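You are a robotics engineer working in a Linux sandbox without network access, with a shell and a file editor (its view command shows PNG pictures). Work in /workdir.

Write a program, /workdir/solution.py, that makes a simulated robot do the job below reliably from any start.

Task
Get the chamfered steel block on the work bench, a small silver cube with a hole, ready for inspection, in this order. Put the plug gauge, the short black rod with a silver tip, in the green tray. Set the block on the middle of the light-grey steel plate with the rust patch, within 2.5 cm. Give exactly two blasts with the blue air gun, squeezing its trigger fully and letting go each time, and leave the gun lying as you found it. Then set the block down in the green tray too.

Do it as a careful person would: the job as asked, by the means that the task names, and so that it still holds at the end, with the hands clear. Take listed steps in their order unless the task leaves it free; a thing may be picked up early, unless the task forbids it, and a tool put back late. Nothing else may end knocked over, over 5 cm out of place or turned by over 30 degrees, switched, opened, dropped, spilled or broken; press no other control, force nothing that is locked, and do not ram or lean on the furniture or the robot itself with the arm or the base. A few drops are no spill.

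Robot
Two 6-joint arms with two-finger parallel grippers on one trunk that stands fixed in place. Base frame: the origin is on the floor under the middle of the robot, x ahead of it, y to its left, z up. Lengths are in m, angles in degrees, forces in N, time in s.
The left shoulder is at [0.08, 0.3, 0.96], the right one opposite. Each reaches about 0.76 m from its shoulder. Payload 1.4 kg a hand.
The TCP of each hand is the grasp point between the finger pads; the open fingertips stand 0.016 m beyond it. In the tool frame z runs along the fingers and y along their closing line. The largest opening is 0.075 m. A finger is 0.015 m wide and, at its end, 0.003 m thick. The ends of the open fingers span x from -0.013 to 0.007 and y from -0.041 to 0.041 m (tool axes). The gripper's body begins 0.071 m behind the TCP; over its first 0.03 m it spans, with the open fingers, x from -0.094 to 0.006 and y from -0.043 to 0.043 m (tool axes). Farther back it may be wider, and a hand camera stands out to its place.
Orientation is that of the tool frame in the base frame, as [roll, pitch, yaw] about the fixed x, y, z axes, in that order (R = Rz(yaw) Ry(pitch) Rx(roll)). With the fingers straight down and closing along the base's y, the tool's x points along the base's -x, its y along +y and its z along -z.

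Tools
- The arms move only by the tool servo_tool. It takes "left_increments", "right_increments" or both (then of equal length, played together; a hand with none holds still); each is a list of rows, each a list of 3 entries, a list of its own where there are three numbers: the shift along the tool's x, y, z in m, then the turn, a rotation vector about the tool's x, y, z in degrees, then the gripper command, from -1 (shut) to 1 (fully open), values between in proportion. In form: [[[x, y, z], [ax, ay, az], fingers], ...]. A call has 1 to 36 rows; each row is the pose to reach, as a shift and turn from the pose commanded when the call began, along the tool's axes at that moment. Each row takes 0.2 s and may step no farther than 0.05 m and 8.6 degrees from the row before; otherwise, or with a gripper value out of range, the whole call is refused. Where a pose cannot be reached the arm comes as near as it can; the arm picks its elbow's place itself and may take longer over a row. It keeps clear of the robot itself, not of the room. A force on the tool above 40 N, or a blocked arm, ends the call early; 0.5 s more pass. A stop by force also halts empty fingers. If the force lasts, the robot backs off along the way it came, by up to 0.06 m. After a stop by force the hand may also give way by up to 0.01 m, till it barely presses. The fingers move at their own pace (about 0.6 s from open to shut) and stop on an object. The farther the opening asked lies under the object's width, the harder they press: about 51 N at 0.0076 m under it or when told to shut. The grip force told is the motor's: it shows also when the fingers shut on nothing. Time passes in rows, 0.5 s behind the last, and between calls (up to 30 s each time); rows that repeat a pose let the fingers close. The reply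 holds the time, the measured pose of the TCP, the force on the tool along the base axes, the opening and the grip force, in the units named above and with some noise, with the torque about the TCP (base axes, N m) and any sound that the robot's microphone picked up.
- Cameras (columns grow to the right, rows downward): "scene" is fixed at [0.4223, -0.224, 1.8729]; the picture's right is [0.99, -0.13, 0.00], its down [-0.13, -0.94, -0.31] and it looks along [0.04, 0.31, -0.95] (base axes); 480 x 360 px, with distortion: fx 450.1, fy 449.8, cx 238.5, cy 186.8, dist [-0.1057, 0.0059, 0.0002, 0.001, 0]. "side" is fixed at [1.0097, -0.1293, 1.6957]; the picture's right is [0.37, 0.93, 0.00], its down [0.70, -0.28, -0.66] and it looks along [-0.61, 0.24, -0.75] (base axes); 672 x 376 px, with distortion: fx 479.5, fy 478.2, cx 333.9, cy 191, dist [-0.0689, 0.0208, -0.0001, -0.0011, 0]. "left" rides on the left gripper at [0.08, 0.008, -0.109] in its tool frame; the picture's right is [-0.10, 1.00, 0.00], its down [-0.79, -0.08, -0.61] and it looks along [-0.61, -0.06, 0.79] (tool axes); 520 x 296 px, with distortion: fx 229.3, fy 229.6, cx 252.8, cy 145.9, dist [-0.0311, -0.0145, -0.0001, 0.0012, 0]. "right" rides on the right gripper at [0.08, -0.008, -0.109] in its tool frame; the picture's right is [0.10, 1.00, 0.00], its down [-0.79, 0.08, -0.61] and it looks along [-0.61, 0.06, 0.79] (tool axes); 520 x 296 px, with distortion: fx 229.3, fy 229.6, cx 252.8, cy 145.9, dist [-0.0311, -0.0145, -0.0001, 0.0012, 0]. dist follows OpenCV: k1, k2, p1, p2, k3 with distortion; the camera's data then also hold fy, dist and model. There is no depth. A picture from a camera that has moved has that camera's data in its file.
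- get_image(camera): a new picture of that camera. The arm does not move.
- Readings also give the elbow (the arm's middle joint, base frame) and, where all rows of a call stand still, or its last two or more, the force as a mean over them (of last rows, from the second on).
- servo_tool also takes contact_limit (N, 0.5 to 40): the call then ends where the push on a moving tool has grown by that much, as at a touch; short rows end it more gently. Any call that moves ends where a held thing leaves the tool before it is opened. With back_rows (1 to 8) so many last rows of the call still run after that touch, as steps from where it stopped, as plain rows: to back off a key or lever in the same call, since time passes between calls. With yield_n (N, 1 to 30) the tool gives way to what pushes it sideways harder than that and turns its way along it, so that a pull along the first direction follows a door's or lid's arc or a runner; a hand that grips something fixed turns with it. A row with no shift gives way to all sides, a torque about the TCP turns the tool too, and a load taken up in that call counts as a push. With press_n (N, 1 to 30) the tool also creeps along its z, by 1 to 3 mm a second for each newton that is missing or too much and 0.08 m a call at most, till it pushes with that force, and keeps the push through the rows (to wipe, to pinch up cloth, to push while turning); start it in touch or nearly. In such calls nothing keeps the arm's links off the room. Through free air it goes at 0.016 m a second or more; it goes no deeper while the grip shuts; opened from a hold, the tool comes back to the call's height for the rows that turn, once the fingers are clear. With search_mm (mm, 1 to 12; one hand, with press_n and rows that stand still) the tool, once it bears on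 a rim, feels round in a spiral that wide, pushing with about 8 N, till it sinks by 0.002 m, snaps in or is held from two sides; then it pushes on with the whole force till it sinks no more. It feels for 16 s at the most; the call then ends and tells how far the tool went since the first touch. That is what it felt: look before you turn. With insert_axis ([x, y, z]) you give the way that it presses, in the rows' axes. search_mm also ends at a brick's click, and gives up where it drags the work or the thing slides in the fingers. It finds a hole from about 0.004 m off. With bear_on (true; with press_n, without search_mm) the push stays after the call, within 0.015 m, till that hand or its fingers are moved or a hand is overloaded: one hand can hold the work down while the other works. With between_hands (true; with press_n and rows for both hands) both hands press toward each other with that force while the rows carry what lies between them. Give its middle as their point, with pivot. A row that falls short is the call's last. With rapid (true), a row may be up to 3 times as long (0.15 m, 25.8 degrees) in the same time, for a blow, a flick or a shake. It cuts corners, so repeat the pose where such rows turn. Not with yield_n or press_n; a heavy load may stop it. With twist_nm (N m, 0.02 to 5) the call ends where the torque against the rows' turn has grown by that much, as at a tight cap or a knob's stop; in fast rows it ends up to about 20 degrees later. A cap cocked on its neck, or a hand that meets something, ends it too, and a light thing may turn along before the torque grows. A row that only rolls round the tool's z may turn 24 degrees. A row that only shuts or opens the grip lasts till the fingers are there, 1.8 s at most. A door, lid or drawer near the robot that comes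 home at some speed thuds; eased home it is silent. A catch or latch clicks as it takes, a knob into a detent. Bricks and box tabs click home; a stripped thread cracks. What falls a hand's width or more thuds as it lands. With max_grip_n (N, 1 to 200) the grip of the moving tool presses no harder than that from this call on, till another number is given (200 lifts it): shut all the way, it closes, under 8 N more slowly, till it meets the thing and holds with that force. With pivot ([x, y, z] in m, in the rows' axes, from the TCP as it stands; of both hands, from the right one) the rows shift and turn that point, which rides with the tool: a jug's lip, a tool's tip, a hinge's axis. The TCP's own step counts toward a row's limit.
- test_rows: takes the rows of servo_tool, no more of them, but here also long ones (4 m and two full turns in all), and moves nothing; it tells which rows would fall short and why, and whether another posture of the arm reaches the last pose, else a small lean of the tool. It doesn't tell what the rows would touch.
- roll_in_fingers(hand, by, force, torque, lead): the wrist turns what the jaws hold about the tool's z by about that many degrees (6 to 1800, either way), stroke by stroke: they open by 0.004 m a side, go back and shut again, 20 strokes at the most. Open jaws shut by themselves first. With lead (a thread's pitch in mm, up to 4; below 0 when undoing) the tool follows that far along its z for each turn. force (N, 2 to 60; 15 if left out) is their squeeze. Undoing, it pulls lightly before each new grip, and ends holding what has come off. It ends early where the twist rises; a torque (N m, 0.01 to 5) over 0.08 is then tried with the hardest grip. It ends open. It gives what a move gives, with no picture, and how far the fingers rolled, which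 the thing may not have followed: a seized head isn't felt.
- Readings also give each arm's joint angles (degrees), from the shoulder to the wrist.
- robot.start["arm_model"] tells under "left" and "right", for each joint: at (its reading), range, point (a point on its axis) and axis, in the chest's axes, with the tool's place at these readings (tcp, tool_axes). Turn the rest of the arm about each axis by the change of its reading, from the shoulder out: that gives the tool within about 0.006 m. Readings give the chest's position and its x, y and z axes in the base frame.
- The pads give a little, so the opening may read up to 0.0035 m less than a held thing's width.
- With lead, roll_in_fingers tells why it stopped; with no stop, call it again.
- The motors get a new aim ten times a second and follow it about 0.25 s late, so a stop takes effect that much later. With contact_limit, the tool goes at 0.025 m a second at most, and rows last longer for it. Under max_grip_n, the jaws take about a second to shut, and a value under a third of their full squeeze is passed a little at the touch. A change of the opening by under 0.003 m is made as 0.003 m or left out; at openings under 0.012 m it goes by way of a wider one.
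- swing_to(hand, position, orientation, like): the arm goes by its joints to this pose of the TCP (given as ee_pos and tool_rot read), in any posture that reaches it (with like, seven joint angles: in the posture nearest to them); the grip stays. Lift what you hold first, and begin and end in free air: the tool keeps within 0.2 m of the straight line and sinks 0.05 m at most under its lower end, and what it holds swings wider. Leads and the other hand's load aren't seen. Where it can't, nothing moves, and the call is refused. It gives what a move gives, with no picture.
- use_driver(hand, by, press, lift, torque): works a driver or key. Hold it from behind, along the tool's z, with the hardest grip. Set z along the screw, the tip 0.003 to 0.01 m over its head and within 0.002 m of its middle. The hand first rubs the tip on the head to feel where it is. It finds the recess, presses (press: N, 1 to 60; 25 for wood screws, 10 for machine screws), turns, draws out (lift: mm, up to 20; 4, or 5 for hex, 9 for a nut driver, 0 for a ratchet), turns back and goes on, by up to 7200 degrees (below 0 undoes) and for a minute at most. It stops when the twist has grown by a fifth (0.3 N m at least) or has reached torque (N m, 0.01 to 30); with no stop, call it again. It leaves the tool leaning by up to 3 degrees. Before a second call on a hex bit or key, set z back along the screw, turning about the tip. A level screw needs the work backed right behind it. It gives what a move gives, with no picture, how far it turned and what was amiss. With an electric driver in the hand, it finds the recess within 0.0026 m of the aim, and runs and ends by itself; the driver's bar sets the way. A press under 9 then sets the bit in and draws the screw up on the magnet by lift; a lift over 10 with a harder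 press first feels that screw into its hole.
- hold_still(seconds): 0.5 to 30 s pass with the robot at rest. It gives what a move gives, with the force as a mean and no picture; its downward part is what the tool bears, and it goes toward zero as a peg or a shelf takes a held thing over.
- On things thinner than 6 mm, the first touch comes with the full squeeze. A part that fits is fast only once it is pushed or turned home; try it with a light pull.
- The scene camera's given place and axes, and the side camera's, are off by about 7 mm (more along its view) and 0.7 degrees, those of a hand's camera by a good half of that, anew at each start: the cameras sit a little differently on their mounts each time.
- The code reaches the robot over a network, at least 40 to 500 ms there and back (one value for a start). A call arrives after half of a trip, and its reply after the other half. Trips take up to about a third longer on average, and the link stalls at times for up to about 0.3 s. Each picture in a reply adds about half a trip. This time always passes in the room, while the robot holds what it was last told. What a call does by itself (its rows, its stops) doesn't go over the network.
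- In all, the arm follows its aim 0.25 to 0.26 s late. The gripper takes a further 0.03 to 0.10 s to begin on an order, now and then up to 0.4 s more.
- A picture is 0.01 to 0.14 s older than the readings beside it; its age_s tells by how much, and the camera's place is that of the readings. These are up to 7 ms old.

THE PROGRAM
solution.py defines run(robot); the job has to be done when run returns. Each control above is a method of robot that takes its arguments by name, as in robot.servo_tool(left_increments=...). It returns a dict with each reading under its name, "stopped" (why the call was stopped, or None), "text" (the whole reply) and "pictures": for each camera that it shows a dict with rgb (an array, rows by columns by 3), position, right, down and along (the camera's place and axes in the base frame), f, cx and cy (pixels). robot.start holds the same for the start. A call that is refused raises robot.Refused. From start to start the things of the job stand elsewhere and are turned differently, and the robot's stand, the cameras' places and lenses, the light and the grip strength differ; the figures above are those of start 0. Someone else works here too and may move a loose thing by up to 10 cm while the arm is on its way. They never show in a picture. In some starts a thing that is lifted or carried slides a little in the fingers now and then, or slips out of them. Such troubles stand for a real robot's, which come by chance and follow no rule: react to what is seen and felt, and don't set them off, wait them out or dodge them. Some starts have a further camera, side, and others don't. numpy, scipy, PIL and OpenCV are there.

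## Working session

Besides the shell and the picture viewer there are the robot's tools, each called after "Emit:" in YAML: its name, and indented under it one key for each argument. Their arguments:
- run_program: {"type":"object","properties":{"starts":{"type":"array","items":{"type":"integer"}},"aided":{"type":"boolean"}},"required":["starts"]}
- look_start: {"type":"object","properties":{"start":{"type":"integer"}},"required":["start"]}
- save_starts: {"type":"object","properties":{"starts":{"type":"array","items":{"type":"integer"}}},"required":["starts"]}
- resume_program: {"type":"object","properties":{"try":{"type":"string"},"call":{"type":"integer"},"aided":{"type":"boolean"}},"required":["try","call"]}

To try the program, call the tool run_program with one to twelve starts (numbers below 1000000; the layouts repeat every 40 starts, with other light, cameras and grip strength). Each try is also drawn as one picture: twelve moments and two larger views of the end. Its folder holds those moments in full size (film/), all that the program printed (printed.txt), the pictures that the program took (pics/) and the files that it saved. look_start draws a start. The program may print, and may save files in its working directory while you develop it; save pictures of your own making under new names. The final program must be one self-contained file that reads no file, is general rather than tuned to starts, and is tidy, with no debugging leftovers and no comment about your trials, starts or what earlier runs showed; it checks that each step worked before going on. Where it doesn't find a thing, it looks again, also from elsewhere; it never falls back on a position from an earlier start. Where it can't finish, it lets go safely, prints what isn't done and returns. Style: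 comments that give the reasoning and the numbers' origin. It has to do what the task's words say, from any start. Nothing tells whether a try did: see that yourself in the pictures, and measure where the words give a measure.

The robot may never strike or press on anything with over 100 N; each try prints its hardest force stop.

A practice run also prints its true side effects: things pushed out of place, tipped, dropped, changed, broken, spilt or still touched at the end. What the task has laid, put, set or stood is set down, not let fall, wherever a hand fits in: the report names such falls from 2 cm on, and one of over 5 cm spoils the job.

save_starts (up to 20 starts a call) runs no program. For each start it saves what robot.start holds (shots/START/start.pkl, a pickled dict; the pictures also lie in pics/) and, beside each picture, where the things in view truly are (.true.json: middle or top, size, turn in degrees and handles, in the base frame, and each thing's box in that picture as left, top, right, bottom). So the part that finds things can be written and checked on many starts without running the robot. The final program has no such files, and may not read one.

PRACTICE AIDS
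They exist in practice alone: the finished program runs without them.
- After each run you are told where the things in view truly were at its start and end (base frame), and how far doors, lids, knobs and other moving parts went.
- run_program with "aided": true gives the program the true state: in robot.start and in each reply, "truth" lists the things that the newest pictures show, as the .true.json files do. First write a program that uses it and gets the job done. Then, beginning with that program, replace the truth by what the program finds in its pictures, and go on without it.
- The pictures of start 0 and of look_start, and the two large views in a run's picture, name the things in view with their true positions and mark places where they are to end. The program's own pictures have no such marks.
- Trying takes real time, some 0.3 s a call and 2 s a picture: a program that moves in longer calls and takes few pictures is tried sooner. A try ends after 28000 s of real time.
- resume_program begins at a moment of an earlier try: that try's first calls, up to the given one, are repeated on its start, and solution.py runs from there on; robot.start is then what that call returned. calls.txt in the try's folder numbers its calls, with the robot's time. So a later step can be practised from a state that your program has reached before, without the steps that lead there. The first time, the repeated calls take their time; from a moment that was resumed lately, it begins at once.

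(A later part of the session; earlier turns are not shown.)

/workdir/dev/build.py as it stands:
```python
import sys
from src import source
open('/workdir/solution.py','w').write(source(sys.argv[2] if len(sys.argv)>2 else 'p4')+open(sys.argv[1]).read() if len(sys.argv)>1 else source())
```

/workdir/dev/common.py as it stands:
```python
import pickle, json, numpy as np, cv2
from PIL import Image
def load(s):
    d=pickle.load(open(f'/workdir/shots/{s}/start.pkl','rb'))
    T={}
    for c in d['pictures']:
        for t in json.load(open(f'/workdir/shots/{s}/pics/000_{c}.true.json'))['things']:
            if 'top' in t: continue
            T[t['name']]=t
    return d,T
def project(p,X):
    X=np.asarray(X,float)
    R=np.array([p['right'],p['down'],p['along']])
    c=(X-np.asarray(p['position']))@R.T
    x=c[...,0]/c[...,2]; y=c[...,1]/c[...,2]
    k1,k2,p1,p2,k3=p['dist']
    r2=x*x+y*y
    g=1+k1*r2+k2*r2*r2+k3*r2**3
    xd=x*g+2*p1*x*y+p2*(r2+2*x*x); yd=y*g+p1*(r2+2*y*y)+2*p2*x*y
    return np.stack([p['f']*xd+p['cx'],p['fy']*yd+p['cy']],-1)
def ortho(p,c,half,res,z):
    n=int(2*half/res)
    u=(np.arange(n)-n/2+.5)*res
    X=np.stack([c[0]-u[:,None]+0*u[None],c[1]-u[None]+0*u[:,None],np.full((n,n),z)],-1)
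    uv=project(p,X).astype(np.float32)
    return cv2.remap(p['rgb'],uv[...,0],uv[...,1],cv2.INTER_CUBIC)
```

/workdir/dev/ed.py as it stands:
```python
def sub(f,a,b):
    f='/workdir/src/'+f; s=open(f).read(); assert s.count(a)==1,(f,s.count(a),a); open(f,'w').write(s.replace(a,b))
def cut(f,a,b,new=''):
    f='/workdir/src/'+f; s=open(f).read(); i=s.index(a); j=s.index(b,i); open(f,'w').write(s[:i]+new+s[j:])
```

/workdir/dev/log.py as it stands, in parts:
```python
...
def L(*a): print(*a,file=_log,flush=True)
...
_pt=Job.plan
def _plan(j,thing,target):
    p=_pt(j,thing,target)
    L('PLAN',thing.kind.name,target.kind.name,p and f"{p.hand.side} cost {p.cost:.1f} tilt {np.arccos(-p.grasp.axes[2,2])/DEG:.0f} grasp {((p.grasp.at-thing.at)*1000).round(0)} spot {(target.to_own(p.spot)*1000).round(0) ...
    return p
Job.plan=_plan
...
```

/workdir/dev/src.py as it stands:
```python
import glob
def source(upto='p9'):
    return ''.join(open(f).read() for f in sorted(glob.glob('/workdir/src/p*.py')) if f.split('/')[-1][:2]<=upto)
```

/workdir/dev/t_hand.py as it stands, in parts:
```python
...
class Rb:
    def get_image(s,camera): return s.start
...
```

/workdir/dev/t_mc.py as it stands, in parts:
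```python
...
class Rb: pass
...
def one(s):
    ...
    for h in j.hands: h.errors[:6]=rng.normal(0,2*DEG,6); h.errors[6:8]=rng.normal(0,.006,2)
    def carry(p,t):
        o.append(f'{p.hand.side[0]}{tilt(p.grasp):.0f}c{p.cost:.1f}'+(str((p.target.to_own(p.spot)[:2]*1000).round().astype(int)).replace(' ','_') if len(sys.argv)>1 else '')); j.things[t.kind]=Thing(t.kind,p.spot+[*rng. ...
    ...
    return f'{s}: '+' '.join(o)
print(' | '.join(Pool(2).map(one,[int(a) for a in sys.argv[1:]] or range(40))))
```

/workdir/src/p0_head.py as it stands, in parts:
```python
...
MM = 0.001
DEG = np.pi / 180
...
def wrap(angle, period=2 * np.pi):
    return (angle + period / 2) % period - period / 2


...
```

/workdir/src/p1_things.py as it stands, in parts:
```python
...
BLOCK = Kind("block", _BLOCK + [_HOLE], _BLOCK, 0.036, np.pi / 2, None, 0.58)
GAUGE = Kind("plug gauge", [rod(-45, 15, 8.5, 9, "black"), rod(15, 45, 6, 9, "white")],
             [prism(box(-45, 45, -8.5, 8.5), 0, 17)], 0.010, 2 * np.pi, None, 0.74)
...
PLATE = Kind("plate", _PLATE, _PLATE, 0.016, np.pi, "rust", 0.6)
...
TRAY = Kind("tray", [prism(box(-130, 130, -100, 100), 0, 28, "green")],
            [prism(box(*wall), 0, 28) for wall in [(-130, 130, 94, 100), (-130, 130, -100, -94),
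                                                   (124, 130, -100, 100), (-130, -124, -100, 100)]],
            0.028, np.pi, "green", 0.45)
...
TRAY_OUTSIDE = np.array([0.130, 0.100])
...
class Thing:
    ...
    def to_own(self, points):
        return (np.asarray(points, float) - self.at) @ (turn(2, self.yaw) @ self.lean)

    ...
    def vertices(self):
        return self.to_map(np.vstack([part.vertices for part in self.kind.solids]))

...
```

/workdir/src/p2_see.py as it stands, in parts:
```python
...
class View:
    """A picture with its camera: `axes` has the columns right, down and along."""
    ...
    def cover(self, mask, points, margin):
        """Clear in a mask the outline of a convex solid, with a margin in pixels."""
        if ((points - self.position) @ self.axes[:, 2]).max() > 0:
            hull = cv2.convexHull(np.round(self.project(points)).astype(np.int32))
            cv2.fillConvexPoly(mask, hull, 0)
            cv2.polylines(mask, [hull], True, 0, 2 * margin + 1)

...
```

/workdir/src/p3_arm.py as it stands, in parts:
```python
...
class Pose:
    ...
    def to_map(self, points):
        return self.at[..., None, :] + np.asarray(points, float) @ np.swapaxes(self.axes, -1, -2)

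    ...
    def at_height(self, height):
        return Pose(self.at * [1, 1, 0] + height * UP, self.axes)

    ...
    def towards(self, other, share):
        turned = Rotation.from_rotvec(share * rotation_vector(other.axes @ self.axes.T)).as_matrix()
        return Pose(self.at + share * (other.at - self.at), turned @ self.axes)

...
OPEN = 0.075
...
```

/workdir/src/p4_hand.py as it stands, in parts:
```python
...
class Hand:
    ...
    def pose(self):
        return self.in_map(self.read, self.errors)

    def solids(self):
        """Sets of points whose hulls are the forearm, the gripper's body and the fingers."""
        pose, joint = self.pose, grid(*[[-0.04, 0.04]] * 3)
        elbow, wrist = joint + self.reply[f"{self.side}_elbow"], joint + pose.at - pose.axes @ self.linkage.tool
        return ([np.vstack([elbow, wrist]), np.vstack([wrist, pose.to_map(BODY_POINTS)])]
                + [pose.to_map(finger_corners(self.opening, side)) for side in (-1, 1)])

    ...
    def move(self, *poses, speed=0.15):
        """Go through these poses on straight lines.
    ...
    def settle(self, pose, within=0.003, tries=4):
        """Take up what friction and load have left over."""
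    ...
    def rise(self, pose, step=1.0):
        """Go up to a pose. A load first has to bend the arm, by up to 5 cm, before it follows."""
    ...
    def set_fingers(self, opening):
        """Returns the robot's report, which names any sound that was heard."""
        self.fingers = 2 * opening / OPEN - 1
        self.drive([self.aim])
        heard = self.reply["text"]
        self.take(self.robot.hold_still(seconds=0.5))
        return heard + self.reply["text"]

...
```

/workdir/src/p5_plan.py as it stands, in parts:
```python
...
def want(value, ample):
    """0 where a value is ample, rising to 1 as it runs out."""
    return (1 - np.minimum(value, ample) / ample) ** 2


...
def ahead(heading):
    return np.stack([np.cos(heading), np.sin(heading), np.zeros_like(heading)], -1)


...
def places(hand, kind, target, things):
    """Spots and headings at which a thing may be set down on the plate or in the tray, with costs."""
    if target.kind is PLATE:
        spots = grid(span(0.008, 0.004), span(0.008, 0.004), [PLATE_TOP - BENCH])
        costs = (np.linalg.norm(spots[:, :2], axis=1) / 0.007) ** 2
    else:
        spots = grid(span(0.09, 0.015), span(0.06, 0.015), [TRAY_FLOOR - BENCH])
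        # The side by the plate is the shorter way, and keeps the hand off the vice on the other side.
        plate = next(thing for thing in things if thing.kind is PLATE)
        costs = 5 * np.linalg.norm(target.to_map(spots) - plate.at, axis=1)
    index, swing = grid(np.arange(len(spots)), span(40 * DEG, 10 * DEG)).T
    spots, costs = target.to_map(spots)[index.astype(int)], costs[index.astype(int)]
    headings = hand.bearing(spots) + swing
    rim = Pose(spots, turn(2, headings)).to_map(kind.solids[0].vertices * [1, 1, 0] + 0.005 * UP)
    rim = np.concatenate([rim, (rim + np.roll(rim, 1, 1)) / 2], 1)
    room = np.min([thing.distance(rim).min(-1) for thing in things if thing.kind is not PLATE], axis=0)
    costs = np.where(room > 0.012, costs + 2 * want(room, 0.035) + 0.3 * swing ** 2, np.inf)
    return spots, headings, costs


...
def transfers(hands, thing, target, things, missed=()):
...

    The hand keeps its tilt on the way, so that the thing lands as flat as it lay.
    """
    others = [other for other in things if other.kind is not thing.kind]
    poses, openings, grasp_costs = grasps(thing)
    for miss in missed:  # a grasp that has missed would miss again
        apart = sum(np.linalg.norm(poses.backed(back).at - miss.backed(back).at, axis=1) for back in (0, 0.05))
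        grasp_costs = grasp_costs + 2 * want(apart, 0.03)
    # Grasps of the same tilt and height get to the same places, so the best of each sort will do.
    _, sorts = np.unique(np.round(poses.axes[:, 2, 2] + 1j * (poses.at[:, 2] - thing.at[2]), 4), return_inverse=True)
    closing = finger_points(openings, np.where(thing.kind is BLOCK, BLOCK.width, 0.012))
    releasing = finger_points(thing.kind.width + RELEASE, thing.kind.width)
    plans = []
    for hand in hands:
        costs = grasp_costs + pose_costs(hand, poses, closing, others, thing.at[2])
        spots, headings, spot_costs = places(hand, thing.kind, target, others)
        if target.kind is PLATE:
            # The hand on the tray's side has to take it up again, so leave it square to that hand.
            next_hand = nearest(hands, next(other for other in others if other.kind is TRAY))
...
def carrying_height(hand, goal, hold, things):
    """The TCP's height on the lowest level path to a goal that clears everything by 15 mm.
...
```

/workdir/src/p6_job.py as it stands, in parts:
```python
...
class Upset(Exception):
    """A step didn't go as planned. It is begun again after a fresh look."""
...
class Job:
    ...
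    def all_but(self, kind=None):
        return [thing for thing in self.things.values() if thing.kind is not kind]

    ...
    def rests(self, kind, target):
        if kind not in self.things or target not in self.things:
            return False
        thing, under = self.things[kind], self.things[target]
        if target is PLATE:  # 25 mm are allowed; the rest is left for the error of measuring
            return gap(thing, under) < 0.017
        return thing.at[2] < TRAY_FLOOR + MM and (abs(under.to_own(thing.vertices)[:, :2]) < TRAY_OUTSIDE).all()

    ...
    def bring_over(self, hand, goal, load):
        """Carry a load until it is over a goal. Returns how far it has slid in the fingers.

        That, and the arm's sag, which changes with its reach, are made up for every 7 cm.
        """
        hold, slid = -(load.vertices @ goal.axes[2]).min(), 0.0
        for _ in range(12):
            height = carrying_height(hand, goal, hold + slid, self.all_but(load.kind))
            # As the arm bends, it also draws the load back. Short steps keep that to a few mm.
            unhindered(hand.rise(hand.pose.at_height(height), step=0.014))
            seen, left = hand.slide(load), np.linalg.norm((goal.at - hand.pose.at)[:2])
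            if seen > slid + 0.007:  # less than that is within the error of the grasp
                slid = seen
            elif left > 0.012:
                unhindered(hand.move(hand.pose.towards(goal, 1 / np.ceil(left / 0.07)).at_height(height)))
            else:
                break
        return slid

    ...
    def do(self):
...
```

View /tmp/o.png

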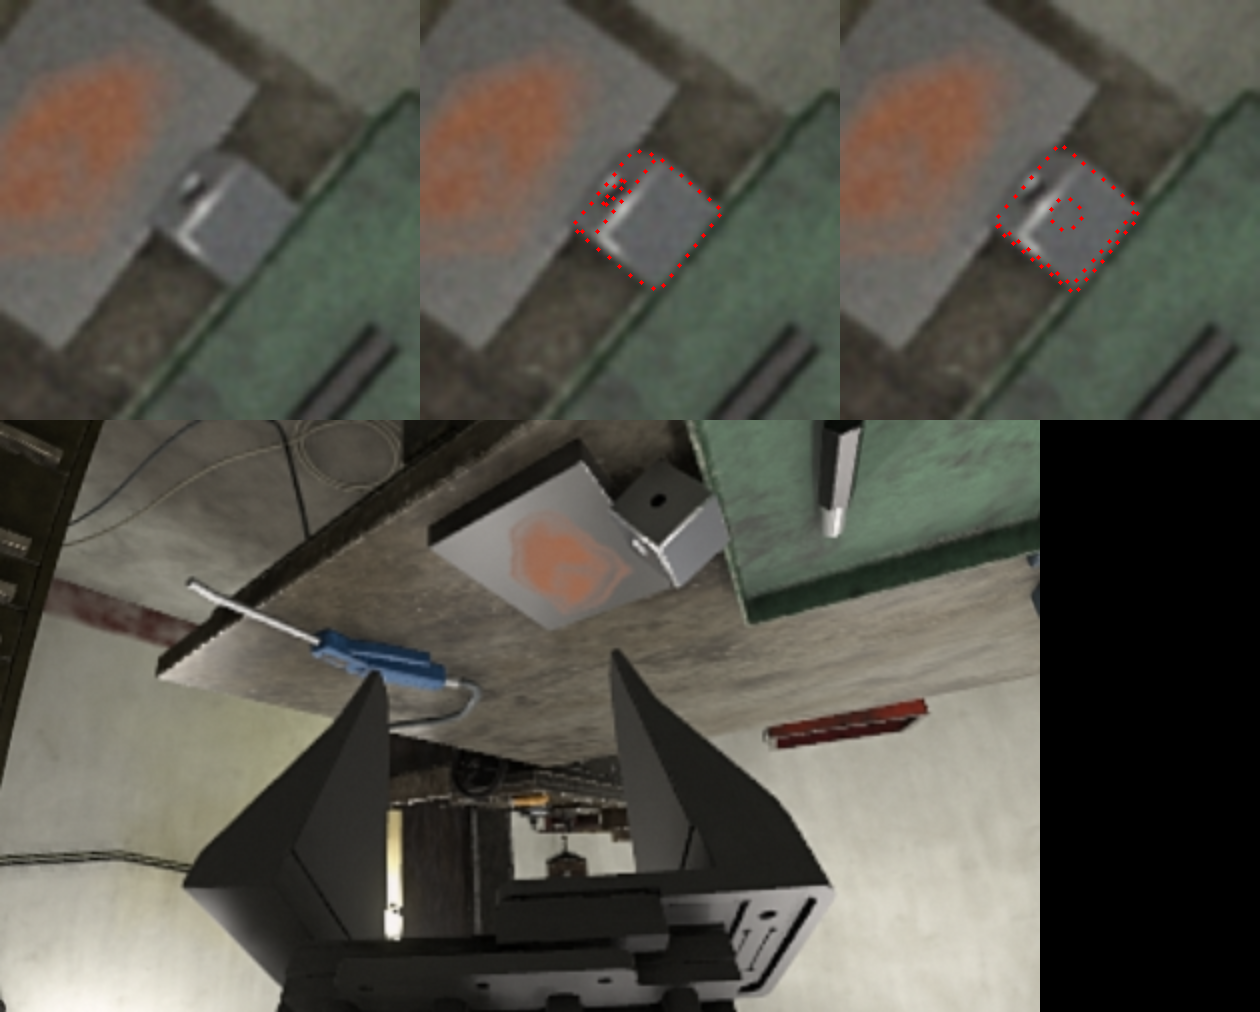

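```bash
cd /workdir/dev; cat > /tmp/e4.py <<'EOF'
from ed import *
sub('p5_plan.py','''    # Grasps of the same tilt and height get to the same places, so the best of each sort will do.
    _, sorts = np.unique(np.round(poses.axes[:, 2, 2] + 1j * (poses.at[:, 2] - thing.at[2]), 4), return_inverse=True)
''','''    # Grasps with the same tilt, height and overhang get to the same places: the best of each sort will do.
    hold = poses.at - thing.foot
    traits = np.column_stack([poses.axes[:, 2, 2], hold[:, 2], (hold * ahead(poses.heading)).sum(1) / 10])
    _, sorts = np.unique(traits.round(3), axis=0, return_inverse=True)
''')
sub('p5_plan.py','''    costs = np.where(room > 0.012, costs + 2 * want(room, 0.035) + 0.3 * swing ** 2, np.inf)
''','''    costs = np.where(room > 0.006, costs + 2 * want(room, 0.035) + 20 * want(room, 0.016) + 0.3 * swing ** 2, np.inf)
''')
s=open('log.py').read()
s=s.replace("    p=_pt(j,thing,target)\n","    p=_pt(j,thing,target)\n    L(' ERR',[(h.errors/np.array([DEG]*6+[MM]*3)).round(1).tolist() for h in j.hands])\n")
open('log.py','w').write(s)
EOF
PYTHONPATH=. python3 /tmp/e4.py; time python3 t_plan.py 0 10; cat > t_l4.py <<'EOF'
"""layout 4 with adverse reach: tray moved farther by k mm"""
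import sys
s=open('t_mc.py').read()
s=s.replace("    def carry(p,t):","    k=int(sys.argv[1]); j.things[TRAY].at[0]+=k*MM; j.hands[0].errors[6:]=0\n    def carry(p,t):").replace("sys.argv[1:]] or","sys.argv[2:]] or")
exec(s)
EOF
for k in 0 10 20 30; do echo k $k; python3 t_l4.py $k 4 44 84 124| tr '|' '\n'; done
```

```text
0: l30c0.8[-45__45] r44c0.5[0_0] G30/35 l30c0.7[60_30] | 10: l48c1.8[-45_-45] D82/50 D68/50 D60/50 r52c1.9[0_0] G44/35 l48c1.8[-15__15]
k 0
4: l55c10.5[45_45] r55c3.7[0_0] G30/35 l58c4.9[75__0] 
 4: l55c10.1[45_45] r55c3.2[0_0] G30/35 l58c4.5[75__0] 
 4: l55c10.1[45_45] r55c3.2[_0_-4] G30/35 l58c4.3[75__0] 
 4: l55c10.1[45_45] r55c2.9[0_0] G30/35 l58c5.0[_75_-15]
k 10
4: l55c13.8[45__0] r55c3.7[0_0] G30/35 l58c11.6[45_45] 
 4: l55c13.3[45__0] r55c3.2[0_0] G30/35 l58c16.2[60_60] 
 4: l55c13.3[45__0] r55c3.2[_0_-4] G30/35 l58c17.7[45_60] 
 4: l55c13.3[45__0] r55c2.9[0_0] G30/35 l58c16.1[60_60]
k 20
4: l55c17.8[45_15] r55c3.7[0_0] G30/35 l58c22.9[45_60] 
 4: l55c17.1[45_15] r55c3.2[0_0] G30/35 FAIL no hand can take the block to the tray 
 4: l55c17.0[45_15] r55c3.2[_0_-4] G30/35 FAIL no hand can take the block to the tray 
 4: l55c17.0[45_15] r55c2.9[0_0] G30/35 FAIL no hand can take the block to the tray
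k 30
4: l52c29.6[60_30] r55c3.7[0_0] G30/35 FAIL no hand can take the block to the tray 
 4: l55c23.2[45_30] r55c3.2[0_0] G30/35 FAIL no hand can take the block to the tray 
 4: l55c22.9[45_30] r55c3.2[_0_-4] G30/35 FAIL no hand can take the block to the tray 
 4: l55c22.9[45_30] r55c2.9[0_0] G30/35 FAIL no hand can take the block to the tray
real	0m16.174s
user	0m26.058s
sys	0m0.434s
```

```bash
cd /workdir/dev; python3 build.py log.py p9
```

```text
(no output)
```

Emit:
run_program:
  starts: [84,44,124,164]

```text
start 84: the program ran to its end; ended at 312 s after 230 calls; force stops 0; side effects: none; picture: runs/035_start84/film.png
truly, at the start (base frame, m): plug gauge middle [0.608, 0.099, 0.925], turned 135.0 degrees; green tray middle [0.793, 0.163, 0.914], turned 134.0 degrees; chamfered steel block middle [0.654, -0.132, 0.918], turned 149.0 degrees; steel plate middle [0.608, 0.099, 0.908], turned -135.0 degrees; blue air gun trigger middle [0.499, -0.046, 0.91], turned to -0.0 degrees (shut 0.0, open 14.0); green tray top [0.793, 0.163, 0.902], turned 133.0 degrees; air blow gun middle [0.465, -0.033, 0.911], turned -49.0 degrees
truly, at the end (base frame, m): plug gauge middle [0.717, 0.168, 0.912], turned 149.0 degrees; green tray middle [0.793, 0.163, 0.914], turned 134.0 degrees; chamfered steel block middle [0.739, 0.212, 0.922], turned 173.0 degrees; steel plate middle [0.608, 0.099, 0.908], turned -135.0 degrees; blue air gun trigger middle [0.5, -0.049, 0.91], turned to -0.0 degrees (shut 0.0, open 14.0); green tray top [0.793, 0.163, 0.902], turned 133.0 degrees; air blow gun middle [0.468, -0.033, 0.911], turned -53.0 degrees
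truly, parts that move: blue air gun trigger turns from 0 (shut) to 14 (open) degrees: -0 at the start, -0 to 14 on the way, -0 at the end; vice jaw slides from -30 (shut) to 52 (open) mm: 0 at the start, 0 to 0 on the way, 0 at the end; vice crank turns from 0 (shut) to 360 (open) degrees: 0 at the start, 0 to 0 on the way, 0 at the end
Looking again: stopped in row 2 (right hand): the held thing left the tool; the commanded pose is now the measured one
Done: the plug gauge and the block are in the tray, and two blasts were given.

start 44: the program ran to its end; ended at 283 s after 213 calls; force stops 0; side effects: none; picture: runs/035_start44/film.png
truly, at the start (base frame, m): plug gauge middle [0.608, 0.099, 0.925], turned 135.0 degrees; green tray middle [0.793, 0.163, 0.914], turned 134.0 degrees; chamfered steel block middle [0.654, -0.132, 0.918], turned 149.0 degrees; steel plate middle [0.608, 0.099, 0.908], turned -135.0 degrees; blue air gun trigger middle [0.499, -0.046, 0.91], turned to -0.0 degrees (shut 0.0, open 14.0); green tray top [0.793, 0.163, 0.902], turned 133.0 degrees; air blow gun middle [0.465, -0.033, 0.911], turned -49.0 degrees
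truly, at the end (base frame, m): plug gauge middle [0.72, 0.163, 0.912], turned 146.0 degrees; green tray middle [0.793, 0.163, 0.914], turned 134.0 degrees; chamfered steel block middle [0.743, 0.21, 0.922], turned 171.0 degrees; steel plate middle [0.608, 0.099, 0.908], turned -135.0 degrees; blue air gun trigger middle [0.506, -0.051, 0.91], turned to -0.0 degrees (shut 0.0, open 14.0); green tray top [0.793, 0.163, 0.902], turned 133.0 degrees; air blow gun middle [0.473, -0.035, 0.911], turned -54.0 degrees
truly, parts that move: blue air gun trigger turns from 0 (shut) to 14 (open) degrees: -0 at the start, -0 to 14 on the way, -0 at the end; vice jaw slides from -30 (shut) to 52 (open) mm: 0 at the start, 0 to 0 on the way, 0 at the end; vice crank turns from 0 (shut) to 360 (open) degrees: 0 at the start, 0 to 0 on the way, 0 at the end
Done: the plug gauge and the block are in the tray, and two blasts were given.

start 124: the program ran to its end; ended at 242 s after 229 calls; force stops 0; side effects: none; picture: runs/035_start124/film.png
truly, at the start (base frame, m): plug gauge middle [0.608, 0.099, 0.925], turned 135.0 degrees; green tray middle [0.793, 0.163, 0.914], turned 134.0 degrees; chamfered steel block middle [0.654, -0.132, 0.918], turned 149.0 degrees; steel plate middle [0.608, 0.099, 0.908], turned -135.0 degrees; blue air gun trigger middle [0.499, -0.046, 0.91], turned to -0.0 degrees (shut 0.0, open 14.0); green tray top [0.793, 0.163, 0.902], turned 133.0 degrees; air blow gun middle [0.465, -0.033, 0.911], turned -49.0 degrees
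truly, at the end (base frame, m): plug gauge middle [0.771, 0.206, 0.912], turned 172.0 degrees; green tray middle [0.793, 0.163, 0.914], turned 134.0 degrees; chamfered steel block middle [0.725, 0.158, 0.922], turned 167.0 degrees; steel plate middle [0.608, 0.099, 0.908], turned -135.0 degrees; blue air gun trigger middle [0.501, -0.052, 0.91], turned to -0.0 degrees (shut 0.0, open 14.0); green tray top [0.793, 0.163, 0.902], turned 133.0 degrees; air blow gun middle [0.468, -0.038, 0.911], turned -51.0 degrees
truly, parts that move: blue air gun trigger turns from 0 (shut) to 14 (open) degrees: -0 at the start, -0 to 14 on the way, -0 at the end; vice jaw slides from -30 (shut) to 52 (open) mm: 0 at the start, 0 to 0 on the way, 0 at the end; vice crank turns from 0 (shut) to 360 (open) degrees: 0 at the start, 0 to 0 on the way, 0 at the end
Done: the plug gauge and the block are in the tray, and two blasts were given.

start 164: the program ran to its end; ended at 231 s after 215 calls; force stops 0; side effects: none; picture: runs/035_start164/film.png
truly, at the start (base frame, m): plug gauge middle [0.608, 0.099, 0.925], turned 135.0 degrees; green tray middle [0.793, 0.163, 0.914], turned 134.0 degrees; chamfered steel block middle [0.654, -0.132, 0.918], turned 149.0 degrees; steel plate middle [0.608, 0.099, 0.908], turned -135.0 degrees; blue air gun trigger middle [0.499, -0.046, 0.91], turned to -0.0 degrees (shut 0.0, open 14.0); green tray top [0.793, 0.163, 0.902], turned 133.0 degrees; air blow gun middle [0.465, -0.033, 0.911], turned -49.0 degrees
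truly, at the end (base frame, m): plug gauge middle [0.762, 0.18, 0.912], turned 168.0 degrees; green tray middle [0.793, 0.163, 0.914], turned 134.0 degrees; chamfered steel block middle [0.694, 0.179, 0.922], turned -161.0 degrees; steel plate middle [0.608, 0.099, 0.908], turned -135.0 degrees; blue air gun trigger middle [0.495, -0.051, 0.91], turned to -0.0 degrees (shut 0.0, open 14.0); green tray top [0.793, 0.163, 0.902], turned 133.0 degrees; air blow gun middle [0.461, -0.038, 0.911], turned -50.0 degrees
truly, parts that move: blue air gun trigger turns from 0 (shut) to 14 (open) degrees: -0 at the start, -0 to 14 on the way, -0 at the end; vice jaw slides from -30 (shut) to 52 (open) mm: 0 at the start, 0 to 0 on the way, 0 at the end; vice crank turns from 0 (shut) to 360 (open) degrees: 0 at the start, 0 to 0 on the way, 0 at the end
Looking again: the plug gauge isn't where it was
Done: the plug gauge and the block are in the tray, and two blasts were given.
```

```bash
cd /workdir/dev; python3 rep.py 35; for s in 84 44 124 164; do grep -E -B1 'PLAN block tray' ../runs/035_start$s/log.txt | tail -2| cut -c1-200; done; grep -v jl ../runs/035_start44/log.txt | awk '/PLAN block plate/{p=1} /GUN/{p=0} p' | awk '/fingers 0 /{q=1} q' | cut -c1-120 | head -48
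```

```text
035_start164 [p>t l c14.9 t55] 0.70 LOOKFAIL 0.26 ab1.04/32 !! put the plug gauge isn't where it was [p>t l c17.8 t55] 0.74 LOOKFAIL 0.46 F0.89/1 op17.0 3^40 3^57 3^59 F0.82/1 dz2.3 [b>p r c4.8 t55] 0.58 0.64 op41.8 2^37 2^38 2^42 1^32 1^32 1^33 1^34 1^31 1^32 1^32 1^33 1^30 F0.85/0 dz3.5 [GUN right tilt 30 head 35] 0.70 0.66 ab1.02/0 <click> op36.4 <click> op36.4 [b>t l c18.5 t58] 0.78 0.47 F0.80/1 op41.8 3^41 2^56 2^43 3^42 3^42 2^42 2^42 2^43 2^42 2^41 2^42 2^42 F0.79/1 dz0.8 gunyaw ['311'] ['310']
035_start84 [p>t l c14.0 t52] 0.71 LOOKFAIL 0.68 op14.7 2^45 0^58 3^46 1^47 0^45 3^41 F0.79/2 dz12.1 [b>p r c4.5 t55] 0.57 ab1.00/1 0.47 F0.80/1 op41.9 1^41 !! put stopped in row 2 (right hand): the held thing left the tool; the commanded pose is  [b>p r c5.0 t55] 0.56 0.47 F0.69/1 op41.9 0^30 0^58 0^31 0^32 0^32 0^30 0^31 F0.63/2 dz2.8 [GUN right tilt 30 head 35] 0.73 0.70 ab1.00/0 <click> op37.3 <click> op37.5 [b>t l c5.4 t58] 0.46 F0.80/1 LOOKFAIL 0.45 F0.80/1 op42.1 0^44 1^59 0^45 0^39 0^41 1^47 0^46 0^45 0^44 0^44 0^44 0^43 F0.79/3 dz1.7 gunyaw ['310'] ['306']
035_start44 [p>t l c10.2 t55] 0.73 LOOKFAIL 0.75 ab1.04/1 op16.9 0^45 0^55 0^41 1^44 0^51 F0.74/1 dz24.4 [b>p r c4.0 t55] 0.56 0.42 F0.79/0 op41.8 0^38 0^34 0^36 0^39 0^30 0^31 0^31 0^31 0^31 0^31 0^31 0^30 F0.89/2 dz2.4 [GUN right tilt 30 head 35] 0.73 0.72 ab1.01/1 <click> op38.2 <click> op40.0 [b>t l c5.1 t58] 0.50 F0.84/0 0.47 F0.83/0 op41.8 1^46 2^53 1^40 1^43 1^43 1^41 1^40 1^42 1^42 1^43 1^43 1^43 F0.74/1 dz-0.0 gunyaw ['309'] ['303']
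035_start124 [p>t l c13.0 t55] 0.63 LOOKFAIL 0.58 ab1.00/0 op15.0 1^44 2^55 6^45 13^45 0^58 11^69 15^59 7^61 12^60 15^57 2^63 0^73 F0.75/2 dz8.2 [b>p r c4.9 t55] 0.53 0.46 F0.80/1 op41.8 1^36 0^42 2^40 1^30 1^31 1^31 1^30 1^30 1^29 1^29 1^29 1^30 F0.91/0 dz3.1 [GUN right tilt 30 head 35] 0.73 0.71 ab1.00/0 <click> op38.7 <click> op39.0 [b>t l c5.8 t58] 0.61 0.51 F0.85/0 op42.0 1^40 1^52 1^46 1^40 1^46 0^46 0^46 1^43 1^43 0^45 0^42 0^43 F0.72/0 dz3.0 gunyaw ['309'] ['308']
 ERR [[1.2, -0.5, -0.3, -1.5, -0.2, 0.5, -13.8, -2.3, -3.5], [1.2, -0.4, 0.0, -1.7, 0.5, -2.2, -2.4, -0.1, -2.6]]
PLAN block tray left cost 5.4 tilt 58 grasp [-5.  7. 30.] spot [75.  0.  4.] swing 49 open 75
 ERR [[0.4, 0.0, 0.2, -2.5, 0.3, 0.1, -20.1, -18.2, 4.2], [0.2, 0.7, -1.1, -1.5, 0.2, -1.7, -17.7, -20.3, 0.3]]
PLAN block tray left cost 5.1 tilt 58 grasp [-5.  7. 30.] spot [75. -0.  4.] swing 45 open 75
 ERR [[0.7, -0.8, -0.5, -1.5, -0.6, 0.6, -14.3, 5.3, -5.8], [0.8, -0.4, 0.3, -2.2, 0.1, -2.4, -8.6, 9.5, -2.2]]
PLAN block tray left cost 5.8 tilt 58 grasp [-2.  3. 30.] spot [45. 45.  4.] swing 41 open 75
 ERR [[0.3, -0.0, -0.8, -2.1, 0.1, 0.5, -23.7, -5.0, 0.6], [0.9, 2.9, -4.9, 0.3, 0.2, -1.7, -25.7, -23.9, 3.4]]
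PLAN block tray left cost 18.5 tilt 58 grasp [-2.  3. 42.] spot [90. 60.  4.] swing 73 open 75
 fingers 0 r t114.6 at [ 642.3 -158.3  927.4] tilt 54.8 lead [ 1.  2. -5.] op 41.8  51.2 
  move r t115.7 at [ 642.1 -158.5  927.8] tilt 54.8 lead [-3.  1.  8.] op 41.8  err [ -0.2  -0.2 -13.6] 0.0
  move r t116.7 at [ 635.5 -160.   929.2] tilt 53.6 lead [-1.  2. 21.] op 41.8  err [ -6.8  -1.7 -12.6] 1.6
  move r t117.7 at [ 630.1 -160.9  930.4] tilt 52.6 lead [ 5.  4. 33.] op 41.8  err [-12.2  -2.6 -12.8] 3.1
  move r t119.0 at [ 631.  -161.2  932. ] tilt 52.6 lead [11.  6. 45.] op 41.8  err [-11.3  -2.9 -12.4] 2.9
  move r t120.3 at [ 636.1 -160.2  943.7] tilt 54.1 lead [11.  7. 48.] op 41.8  err [-6.2 -1.9 -2.3] 0.9
  move r t121.3 at [ 633.  -158.4  959. ] tilt 55.3 lead [ 8.  6. 46.] op 41.8  err [-9.3 -0.1  1.3] 0.6
  move r t122.3 at [ 627.  -160.5  965.7] tilt 54.7 lead [ 9.  6. 45.] op 41.8  err [-15.4  -2.2   1.3] 0.3
 slide 0 under 938
  move r t124.1 at [ 615.5 -100.2  961.5] tilt 54.0 lead [12.  4. 48.] op 41.8  err [-2.6  2.1 -2.9] 1.4
 slide 0 under 934
  move r t125.9 at [602.9 -43.6 964.6] tilt 53.2 lead [17.  5. 48.] op 41.8  err [-4.7 -0.9  0.2] 1.6
 slide 0 under 936
  move r t127.6 at [598.8  13.  967.6] tilt 54.5 lead [15.  7. 39.] op 41.8  err [ 1.5 -1.3  9.2] 1.9
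 slide 0 under 939
  move r t129.8 at [580.1  62.5 957.5] tilt 54.6 lead [15.  8. 39.] op 41.8  err [-11.6  -9.8  -0.8] 1.6
 slide 0 under 930
  move r t131.3 at [580.4  63.2 958. ] tilt 54.8 lead [14.  8. 40.] op 41.8  err [-11.3  -9.1  -0.3] 0.7
 slide 0 under 931
  move r t132.9 at [579.4  64.5 958. ] tilt 54.7 lead [14.  8. 40.] op 41.8  err [-12.3  -7.8  -0.3] 0.4
 slide 0 under 931
  move r t134.4 at [580.3  63.  958.1] tilt 54.7 lead [14.  9. 41.] op 41.8  err [-11.4  -9.2  -0.2] 0.1
 slide 0 under 931
  move r t136.0 at [580.1  63.2 958.3] tilt 54.8 lead [14.  9. 41.] op 41.8  err [-11.6  -9.   -0.1] 0.1
 slide 0 under 931
  move r t137.5 at [579.1  64.8 958.3] tilt 54.8 lead [15.  8. 41.] op 41.8  err [-12.6  -7.5  -0.1] 0.2
 slide 0 under 931
  move r t139.1 at [580.4  63.3 958.2] tilt 54.8 lead [14.  8. 41.] op 41.8  err [-11.3  -8.9  -0.2] 0.0
 slide 0 under 931
  move r t140.7 at [580.3  63.5 957.6] tilt 54.7 lead [14.  9. 42.] op 41.8  err [-11.4  -8.7  -0.7] 0.1
 slide 0 under 930
  move r t142.2 at [580.4  64.7 958.1] tilt 55.0 lead [13.  8. 42.] op 41.8  err [-11.3  -7.5  -0.3] 0.2
 FIND plate plate [603.  80. 900.] 135 s0.89 gap 2
  move r t144.0 at [581.1  63.9 954.9] tilt 54.7 lead [14.  9. 39.] op 41.8  err [-10.6  -8.4   3.5] 0.2
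  move r t145.4 at [584.6  66.9 947.1] tilt 55.1 lead [14. 10. 35.] op 41.8  err [-7.1 -5.4  4.3] 0.4
  move r t146.7 at [588.9  71.7 947.5] tilt 56.6 lead [12.  7. 23.] op 41.8  err [-2.8 -0.6 12.3] 1.8
  move r t147.9 at [589.7  70.8 946.7] tilt 56.5 lead [10.  5. 11.] op 41.8  err [-2.  -1.5 11.3] 1.7
  move r t149.1 at [590.4  71.7 946.4] tilt 56.8 lead [ 7.  2. -0.] op 41.8  err [-1.3 -0.6 11.6] 2.0
  move r t150.3 at [592.6  72.3 945.8] tilt 57.4 lead [  1.  -1. -11.] op 41.8  err [ 0.9  0.  11.4] 2.6
  move r t151.4 at [591.4  72.9 945.7] tilt 57.3 lead [ -5.  -7. -16.] op 41.8  err [-0.3  0.6  4.9] 2.5
 down r t151.4 at [591.4  72.9 945.7] tilt 57.3 lead [ -5.  -7. -16.] op 41.8  dz 2.4
 fingers 0.0638 r t155.4 at [590.6  72.2 942.7] tilt 56.9 lead [0. 0. 1.] op 63.7  0.1 
  move r t156.8 at [588.6  71.1 997.9] tilt 58.0 lead [ 0. -0. -9.] op 63.7  err [-1.9 -1.1 10.2] 1.2
 fingers 0.075 r t159.3 at [588.3  70.8 991.9] tilt 57.4 lead [ 1.  0. -3.] op 74.9  0.1 
  move r t164.0 at [ 342.7 -400.4 1045.8] tilt 14.6 lead [ 0. -2.  2.] op 74.9  err [ 0.9  2.4 -4.2] 0.4
SURVEY plate [602.  80. 900.] 135 s0.91 | tray [784. 142. 900.] 133 s0.72 | air gun [458. -50. 900.] 309 s0.76 | plug ga
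```

```bash
cd /workdir/dev; for s in 44 84 124; do grep -v jl ../runs/035_start$s/log.txt | awk '/PLAN plug/{print} /fingers 0 /{q=1} q; /SURVEY/{if(q)exit}' | grep -v '^ slide' | cut -c1-150 | (head -2; echo ...; tail -14); done
```

```text
PLAN plug gauge tray left cost 10.2 tilt 55 grasp [-12.  13.  17.] spot [45. 45.  4.] swing 13 open 55
 fingers 0 l t59.1 at [591.2  91.8 933. ] tilt 55.1 lead [ 2. -3. -4.] op 16.9  50.9 
...
PLAN plug gauge tray left cost 14.0 tilt 52 grasp [-13.  13.  17.] spot [60. 45.  4.] swing 15 open 55
 fingers 0 l t58.6 at [597.2 116.8 935.6] tilt 52.6 lead [ 1. -2. -4.] op 14.7  51.2 
...
PLAN plug gauge tray left cost 13.0 tilt 55 grasp [-29.  28.  17.] spot [ 45. -15.   4.] swing 37 open 55
 fingers 0 l t53.2 at [578.2 138.9 931.9] tilt 55.1 lead [ 2. -2. -1.] op 15.0  51.0 
...
```

```bash
cd /workdir/dev; for s in 44 84; do grep -v jl ../runs/035_start$s/log.txt | awk '/fingers 0 /{q=1} q; /SURVEY/{if(q)exit}' | grep -v '^ slide' | cut -c1-190 | tail -16; done; ls ../runs/035_start44/pics | head -40 | grep png | tr '\n' ' '
```

```text
  move l t67.2 at [691.7 156.  949.6] tilt 53.9 lead [ 5.  0. 18.] op 16.9  err [-13.8   2.5 -10.4] 1.4
  move l t68.2 at [690.3 156.1 959.5] tilt 54.3 lead [ 2.  1. 18.] op 16.9  err [-1.3  0.1 -0.5] 0.5
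  move l t69.8 at [691.9 155.2 961. ] tilt 55.1 lead [ 4.  0. 17.] op 16.9  err [-13.6   1.7   1. ] 0.3
  move l t71.4 at [693.9 155.  968.5] tilt 56.3 lead [3. 1. 9.] op 16.9  err [-11.5   1.4   8.5] 1.4
 FIND tray tray [783. 143. 900.] 133 s0.74 gap 1
  move l t74.3 at [700.7 155.3 932.1] tilt 54.8 lead [ 4. -1.  6.] op 16.9  err [-4.8  1.8  3.1] 0.4
  move l t75.5 at [707.8 152.1 931. ] tilt 56.2 lead [ 1.  1. -5.] op 16.9  err [ 2.3 -1.5 10.9] 1.3
  move l t76.5 at [708.4 154.2 923.2] tilt 55.8 lead [-2.  0. -4.] op 16.9  err [ 2.9  0.7 -0.9] 0.7
  move l t77.8 at [715.  152.  945.4] tilt 59.8 lead [-13.   2. -34.] op 16.9  err [ 9.6 -1.5 30.2] 5.1
 down l t77.8 at [715.  152.  945.4] tilt 59.8 lead [-13.   2. -34.] op 16.9  dz 24.4
 fingers 0.0389 l t82.6 at [708.7 153.3 923.5] tilt 56.3 lead [ 6. -1. 18.] op 38.9  0.0 
  move l t84.8 at [697.5 154.7 950. ] tilt 55.2 lead [ 3. -1. 36.] op 38.9  err [-11.2   1.4 -18.5] 1.2
  move l t86.1 at [699.7 156.  993.2] tilt 59.0 lead [-2. -2. 12.] op 38.9  err [-8.9  2.8 24.6] 2.9
 fingers 0.075 l t89.4 at [697.4 155.  977.3] tilt 57.2 lead [ 1. -1. 28.] op 74.9  0.0 
  move l t94.5 at [ 350.1  396.4 1055.6] tilt 15.8 lead [-8.  5. 22.] op 74.9  err [ 8.3 -6.   5.6] 1.7
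SURVEY plate [602.  80. 900.] 135 s0.91 | tray [784. 142. 900.] 133 s0.74 | air gun [459. -51. 900.] 310 s0.76 | plug gauge [715. 143. 904.] 327 s0.92 | block [ 648. -152.  900.] 58 s0.81
  move l t68.1 at [686.6 194.1 943.8] tilt 50.2 lead [ 9.  0. 24.] op 14.7  err [-17.3   1.2 -18.7] 2.7
  move l t69.3 at [685.4 195.1 957. ] tilt 51.1 lead [ 4. -0. 25.] op 14.7  err [-1.2  1.  -0.9] 1.2
  move l t70.4 at [677.  195.6 967.8] tilt 50.6 lead [ 4. -1. 20.] op 14.7  err [-9.6  1.5  5.3] 0.6
  move l t72.0 at [687.1 194.5 967.5] tilt 52.0 lead [ 5. -1. 15.] op 14.7  err [-16.7   1.6   4.9] 0.6
  move l t73.5 at [691.3 193.4 964.4] tilt 52.8 lead [ 6. -1. 13.] op 14.7  err [-12.5   0.5   1.9] 0.3
  move l t75.1 at [692.3 194.  961.1] tilt 53.2 lead [ 4. -0. 15.] op 14.7  err [-11.6   1.1  -1.5] 0.7
 FIND tray tray [790. 175. 900.] 136 s0.79 gap 2
  move l t77.8 at [698.  193.2 936.2] tilt 52.3 lead [ 7. -0. 10.] op 14.7  err [-5.9  0.3  4.7] 0.5
  move l t79.0 at [703.3 192.8 931.2] tilt 52.9 lead [ 7. -0.  3.] op 14.7  err [-0.5 -0.1  7. ] 0.3
  move l t80.3 at [711.7 192.2 935.7] tilt 55.9 lead [ -2.   1. -13.] op 14.7  err [ 7.9 -0.7 16.4] 3.6
 down l t80.3 at [711.7 192.2 935.7] tilt 55.9 lead [ -2.   1. -13.] op 14.7  dz 12.1
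 fingers 0.036699999999999997 l t84.3 at [709.2 192.3 927.7] tilt 54.7 lead [ 3. -0.  6.] op 36.8  0.1 
  move l t85.7 at [700.5 193.2 974.4] tilt 55.8 lead [-2.  0.  5.] op 36.8  err [-8.7  0.9  1.7] 1.2
 fingers 0.075 l t88.2 at [699.3 192.9 972.5] tilt 55.4 lead [-1.  1.  7.] op 74.7  0.1 
  move l t92.3 at [ 342.   401.  1050.7] tilt 14.3 lead [-1.  2.  6.] op 74.7  err [-0.1 -1.4  0.7] 0.8
SURVEY plate [608. 104. 900.] 135 s0.81 | tray [792. 174. 900.] 136 s0.76 | air gun [469. -29. 900.] 311 s0.77 | plug gauge [718. 177. 904.] 331 s0.90 | block [ 659. -123.  900.] 62 s0.87
000_left.png 000_right.png 000_scene.png 000_side.png 004_scene.png 008_left.png 014_right.png 020_left.png 024_left.png 025_scene.png 039_left.png 042_left.png 045_left.png 047_left.png 050_left.png 051_scene.png 070_scene.png 075_right.png 078_right.png 080_scene.png 
```

```bash
cd /workdir/dev; ls; cat drop.py; echo ----; cat gap.py; echo ----; cat held.py; echo; python3 - <<'EOF'
from common import load
import numpy as np
o=[]
for s in range(40):
    d,T=load(s); p=np.array(T['steel plate']['centre'][:2]); t=T['green tray']; c=np.array(t['centre'][:2]); y=np.radians(t['yaw']); py=np.radians(T['steel plate']['yaw']+90)
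    R=lambda a:np.array([[np.cos(a),-np.sin(a)],[np.sin(a),np.cos(a)]])
    pts=p+np.array([[x,50] for x in (-30,0,30)])/1000@R(py).T
    own=(pts-c)@R(y); dd=np.linalg.norm(np.maximum(abs(own)-[.13,.1],0),axis=1); o.append(f"{s}:{dd[1]*1000:.0f}")
print(' '.join(o))
EOF
```

```text
a.txt
avg.py
b.txt
build.py
cases.pkl
common.py
drop.py
e.py
ed.py
exp1.py
exp2.py
exp3.py
exp4.py
exp5.py
exp_lib.py
f1.py
f2.py
f3.py
f4.py
fing.pkl
g1.py
gap.py
gun.py
held.py
kin.py
lib0.py
log.py
mkcases.py
mont.py
moved.py
noblow.py
o.png
o2.png
r1.py
r2.py
r3.py
reach.py
reg.py
rep.py
sheet.py
sheet0.png
sheet12.png
sheet24.png
sheet36.png
src.py
src_bak1
src_bak2
src_bak3
survey.py
survey.txt
t_case.py
t_feas.py
t_find.py
t_first.py
t_gauge.py
t_hand.py
t_l4.py
t_load.py
t_load2.py
t_look.py
t_look2.py
t_mc.py
t_plan.py
t_reach.py
t_reg.py
t_seq.py
t_tilt.py
tab.py
tw.pkl
z.py

# ---- practice harness: let things fall on the way, to get pictures of how they land
import pickle
_rng=None; _drops={}
_cp=carrying_poses
def carrying_poses(hand,thing,taken,placed,things):
    global _rng
    if _rng is None: _rng=np.random.default_rng(int(hand.robot.start['pictures']['scene']['rgb'].sum()))
    start,end=_cp(hand,thing,taken,placed,things)
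    plate=next(t for t in things if t.kind is PLATE)
    key=(thing.kind.name,placed.at[2]-(taken.at[2]-thing.foot[2])>.91)
    if key in _drops: return start,end
    _drops[key]=1
    y=abs(np.array([plate.to_own(thing.at+(placed.at-taken.at)*u)[1] for u in np.linspace(0,1,100)]))
    want_y=_rng.uniform(.052,.072) if key[1] else _rng.uniform(.052,.082)
    u=np.abs(y-want_y).argmin()/99
    hand.rise(start); hand.move(start.towards(end,u)); hand.set_fingers(min(hand.opening+.012,OPEN)); hand.fingers=-1; hand.opening=0
    L('DROP',key,round(want_y*1000))
    raise Upset('practice drop')
_sv=Job.scene_view; _n=[0]
def _scene_view(j):
    r=j.robot.get_image(camera='scene'); v=View(r['pictures']['scene']); _n[0]+=1
    tr=[t for t in r.get('truth',[]) if 'centre' in t and t['name'] in('plug gauge','chamfered steel block','steel plate','green tray','air blow gun')]
    pickle.dump(dict(pic=r['pictures']['scene'],truth=tr,things={k.name:(t.at,t.yaw,t.score) for k,t in j.things.items()},hand=[h.pose.at for h in j.hands]),open(f'scene{_n[0]:02d}.pkl','wb'))
    L('TRUTH',' | '.join(f"{t['name'][-5:]} {(np.array(t['centre'])*1000).round()} {t['yaw']} tilt {t.get('tilt')}" for t in tr if t['name'][-5:] in('gauge','block','plate')))
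    return v
Job.scene_view=_scene_view
----

# ---- practice harness: put the gauge in the gap, then let the program fetch it
import pickle
_bo=Job.bring_over; _done=[]
def _bring(j,hand,goal,hold,kind):
    if _done: return _bo(j,hand,goal,hold,kind)
    _done.append(1); taken=hand.pose; thing=j.things[kind]
    rng=np.random.default_rng(int(hand.robot.start['pictures']['scene']['rgb'].sum()))
    plate=j.things[PLATE]; tray=j.things[TRAY]
    s=np.sign(plate.to_own(tray.at)[1]); fw=np.sign(np.cos(plate.yaw))
    spot=plate.to_map([fw*rng.uniform(-.01,.025),s*rng.uniform(.058,.066),.030])
    head=np.arctan2(taken.axes[1,2],taken.axes[0,2])
    p=carried(taken,thing,spot,wrap(plate.yaw-head,np.pi))
    hand.rise(taken.shifted(UP*.027)); hand.move(p.shifted(UP*.012)); hand.settle(p.shifted(UP*.012)); hand.move(p,speed=.05); hand.settle(p)
    hand.set_fingers(min(hand.opening+.012,OPEN))
    raise Upset('practice drop')
Job.bring_over=_bring
_n=[0]
def _scene_view(j):
    r=j.robot.get_image(camera='scene'); v=View(r['pictures']['scene']); _n[0]+=1
    for h in j.hands:
        for so in h.solids(): v.cover(v.clear,so,1)
    tr=[t for t in r.get('truth',[]) if 'centre' in t and t['name'] in('plug gauge','chamfered steel block','steel plate','green tray','air blow gun')]
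    pickle.dump(dict(pic=r['pictures']['scene'],truth=tr,things={k.name:(t.at,t.yaw,t.score) for k,t in j.things.items()},hand=[h.pose.at for h in j.hands]),open(f'scene{_n[0]:02d}.pkl','wb'))
    L('TRUTH',' | '.join(f"{t['name'][-5:]} {(np.array(t['centre'])*1000).round()} {t['yaw']} tilt {t.get('tilt')}" for t in tr if t['name'][-5:] in('gauge',' tray','plate')))
    return v
Job.scene_view=_scene_view
_sl=Job.steps_left
Job.steps_left=lambda j:{k:v for k,v in _sl(j).items() if 'gauge' in k}
----

# ---- practice harness: save what the hand camera sees of its load
import pickle
_bo=Job.bring_over; _k=[0]; _ca=Job.carry; _cur=[None]
def _carry(j,plan,thing): _cur[0]=thing; return _ca(j,plan,thing)
Job.carry=_carry
def _snap(j,h,load,tag):
    r=j.robot.get_image(camera=h.side); s=j.robot.get_image(camera='scene') if 0 else r
    _k[0]+=1
    tr=[t for t in r.get('truth',[]) if 'centre' in t and t['name'].endswith(load.kind.name)]
    pickle.dump(dict(pic=r['pictures'][h.side],truth=tr,kind=load.kind.name,at=load.at,lean=load.lean,pose=(h.pose.at,h.pose.axes),mount=(h.mount.at,h.mount.axes),shift=h.mount_shift,opening=h.opening,tag=tag),open(f'held{_k[0]:02d}.pkl','wb'))
def _bring(j,hand,goal,hold,kind):
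    load=hand.as_load(_cur[0])
    height = carrying_height(hand, goal, hold, j.all_but(kind))
    unhindered(hand.rise(hand.pose.at_height(height))); _snap(j,hand,load,'up')
    unhindered(hand.move(hand.pose.towards(goal,.6).at_height(height))); _snap(j,hand,load,'mid')
    unhindered(hand.move(goal.at_height(height)))
    unhindered(hand.settle(goal.at_height(height), within=0.012)); _snap(j,hand,load,'end')
Job.bring_over=_bring
def _blow(j): j.blasts=2
Job.blow=_blow

0:25 1:56 2:38 3:25 4:28 5:25 6:59 7:68 8:22 9:37 10:57 11:25 12:25 13:50 14:36 15:64 16:25 17:50 18:58 19:47 20:49 21:30 22:25 23:43 24:25 25:38 26:45 27:31 28:22 29:61 30:25 31:41 32:34 33:57 34:34 35:57 36:32 37:34 38:102 39:25
```

```bash
cd /workdir/dev; cat > /tmp/e5.py <<'EOF'
from ed import *
sub('p6_job.py','''        hold, slid = -(load.vertices @ goal.axes[2]).min(), 0.0
''','''        hold, slid, before = -(load.vertices @ goal.axes[2]).min(), 0.0, np.inf
''')
sub('p6_job.py','''            elif left > 0.012:
''','''            elif 0.012 < left < before - 0.003:  # at the end of its reach the arm gets no nearer
                before = left
''')
EOF
PYTHONPATH=. python3 /tmp/e5.py; cat > rim.py <<'EOF'

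# ---- practice harness: let the block fall near the tray's rim, again and again
import pickle
_bo=Job.bring_over; _S=dict(n=0,want=False,rng=None,pics=0)
def _bring(j,hand,goal,load):
    tray=j.things[TRAY]
    if not (_S['want'] and load.kind is BLOCK and j.rests(BLOCK,PLATE)): return _bo(j,hand,goal,load)
    _S['want']=False; _S['n']+=1; rng=_S['rng']
    hold=-(load.vertices@goal.axes[2]).min(); height=carrying_height(hand,goal,hold,j.all_but(BLOCK))
    hand.rise(hand.pose.at_height(height),step=0.014)
    off=rng.uniform(-.024,.024); st=hand.pose
    us=np.linspace(0,1,200); ins=np.array([(TRAY_OUTSIDE-.003-abs(tray.to_own(st.towards(goal,u).to_map([load.vertices.mean(0)])[0])[:2])).min() for u in us])
    u=us[np.argmax(ins>off)]; p=st.towards(goal,u).at_height(height)
    hand.move(p); hand.settle(p,within=.005,tries=2)
    c=hand.pose.to_map([load.vertices.mean(0)])[0]
    L('DROP',_S['n'],'inside %.0f'%((TRAY_OUTSIDE-.003-abs(tray.to_own(c)[:2])).min()*1000),'yaw %.0f'%(wrap(hand.pose.heading-tray.yaw,np.pi/2)/DEG))
    hand.set_fingers(min(hand.opening+.008,OPEN)); hand.fingers=-1; hand.opening=0
    raise Upset('practice drop')
Job.bring_over=_bring
_svw=Job.scene_view
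def _scene_view(j):
    r=j.robot.get_image(camera='scene'); v=View(r['pictures']['scene'])
    for h in j.hands:
        for so in h.solids(): v.cover(v.clear,so,1)
    if all(h.pose.at[0]<.4 for h in j.hands):
        _S['pics']+=1
        tr=[t for t in r.get('truth',[]) if 'centre' in t and t['name'] in('plug gauge','chamfered steel block','steel plate','green tray','air blow gun')]
        pickle.dump(dict(pic=r['pictures']['scene'],truth=tr,drop=_S['n'],things={k.name:(t.at,t.yaw,t.score) for k,t in j.things.items()}),open(f"scene{_S['pics']:02d}.pkl",'wb'))
        L('TRUTH',[{k:v for k,v in t.items() if k not in('name','box')} for t in tr if t['name'][-5:]=='block'])
    return v
Job.scene_view=_scene_view
def _steps(j):
    if _S['rng'] is None: _S['rng']=np.random.default_rng()
    if BLOCK not in j.things: return {'lost':None}
    if not j.rests(GAUGE,TRAY): return {'g':partial(j.put,GAUGE,TRAY)}
    if j.rests(BLOCK,TRAY) or not _S.get('go'):
        if _S['n']>=DROPS: return {}
        _S['go']=False
        if not j.rests(BLOCK,PLATE): return {'p':partial(j.put,BLOCK,PLATE)}
        _S['go']=_S['want']=True
    return {'t':partial(j.put,BLOCK,TRAY)}
Job.steps_left=_steps
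DROPS=4
EOF
cat log.py rim.py > e.py; python3 build.py e.py p9
```

```text
(no output)
```

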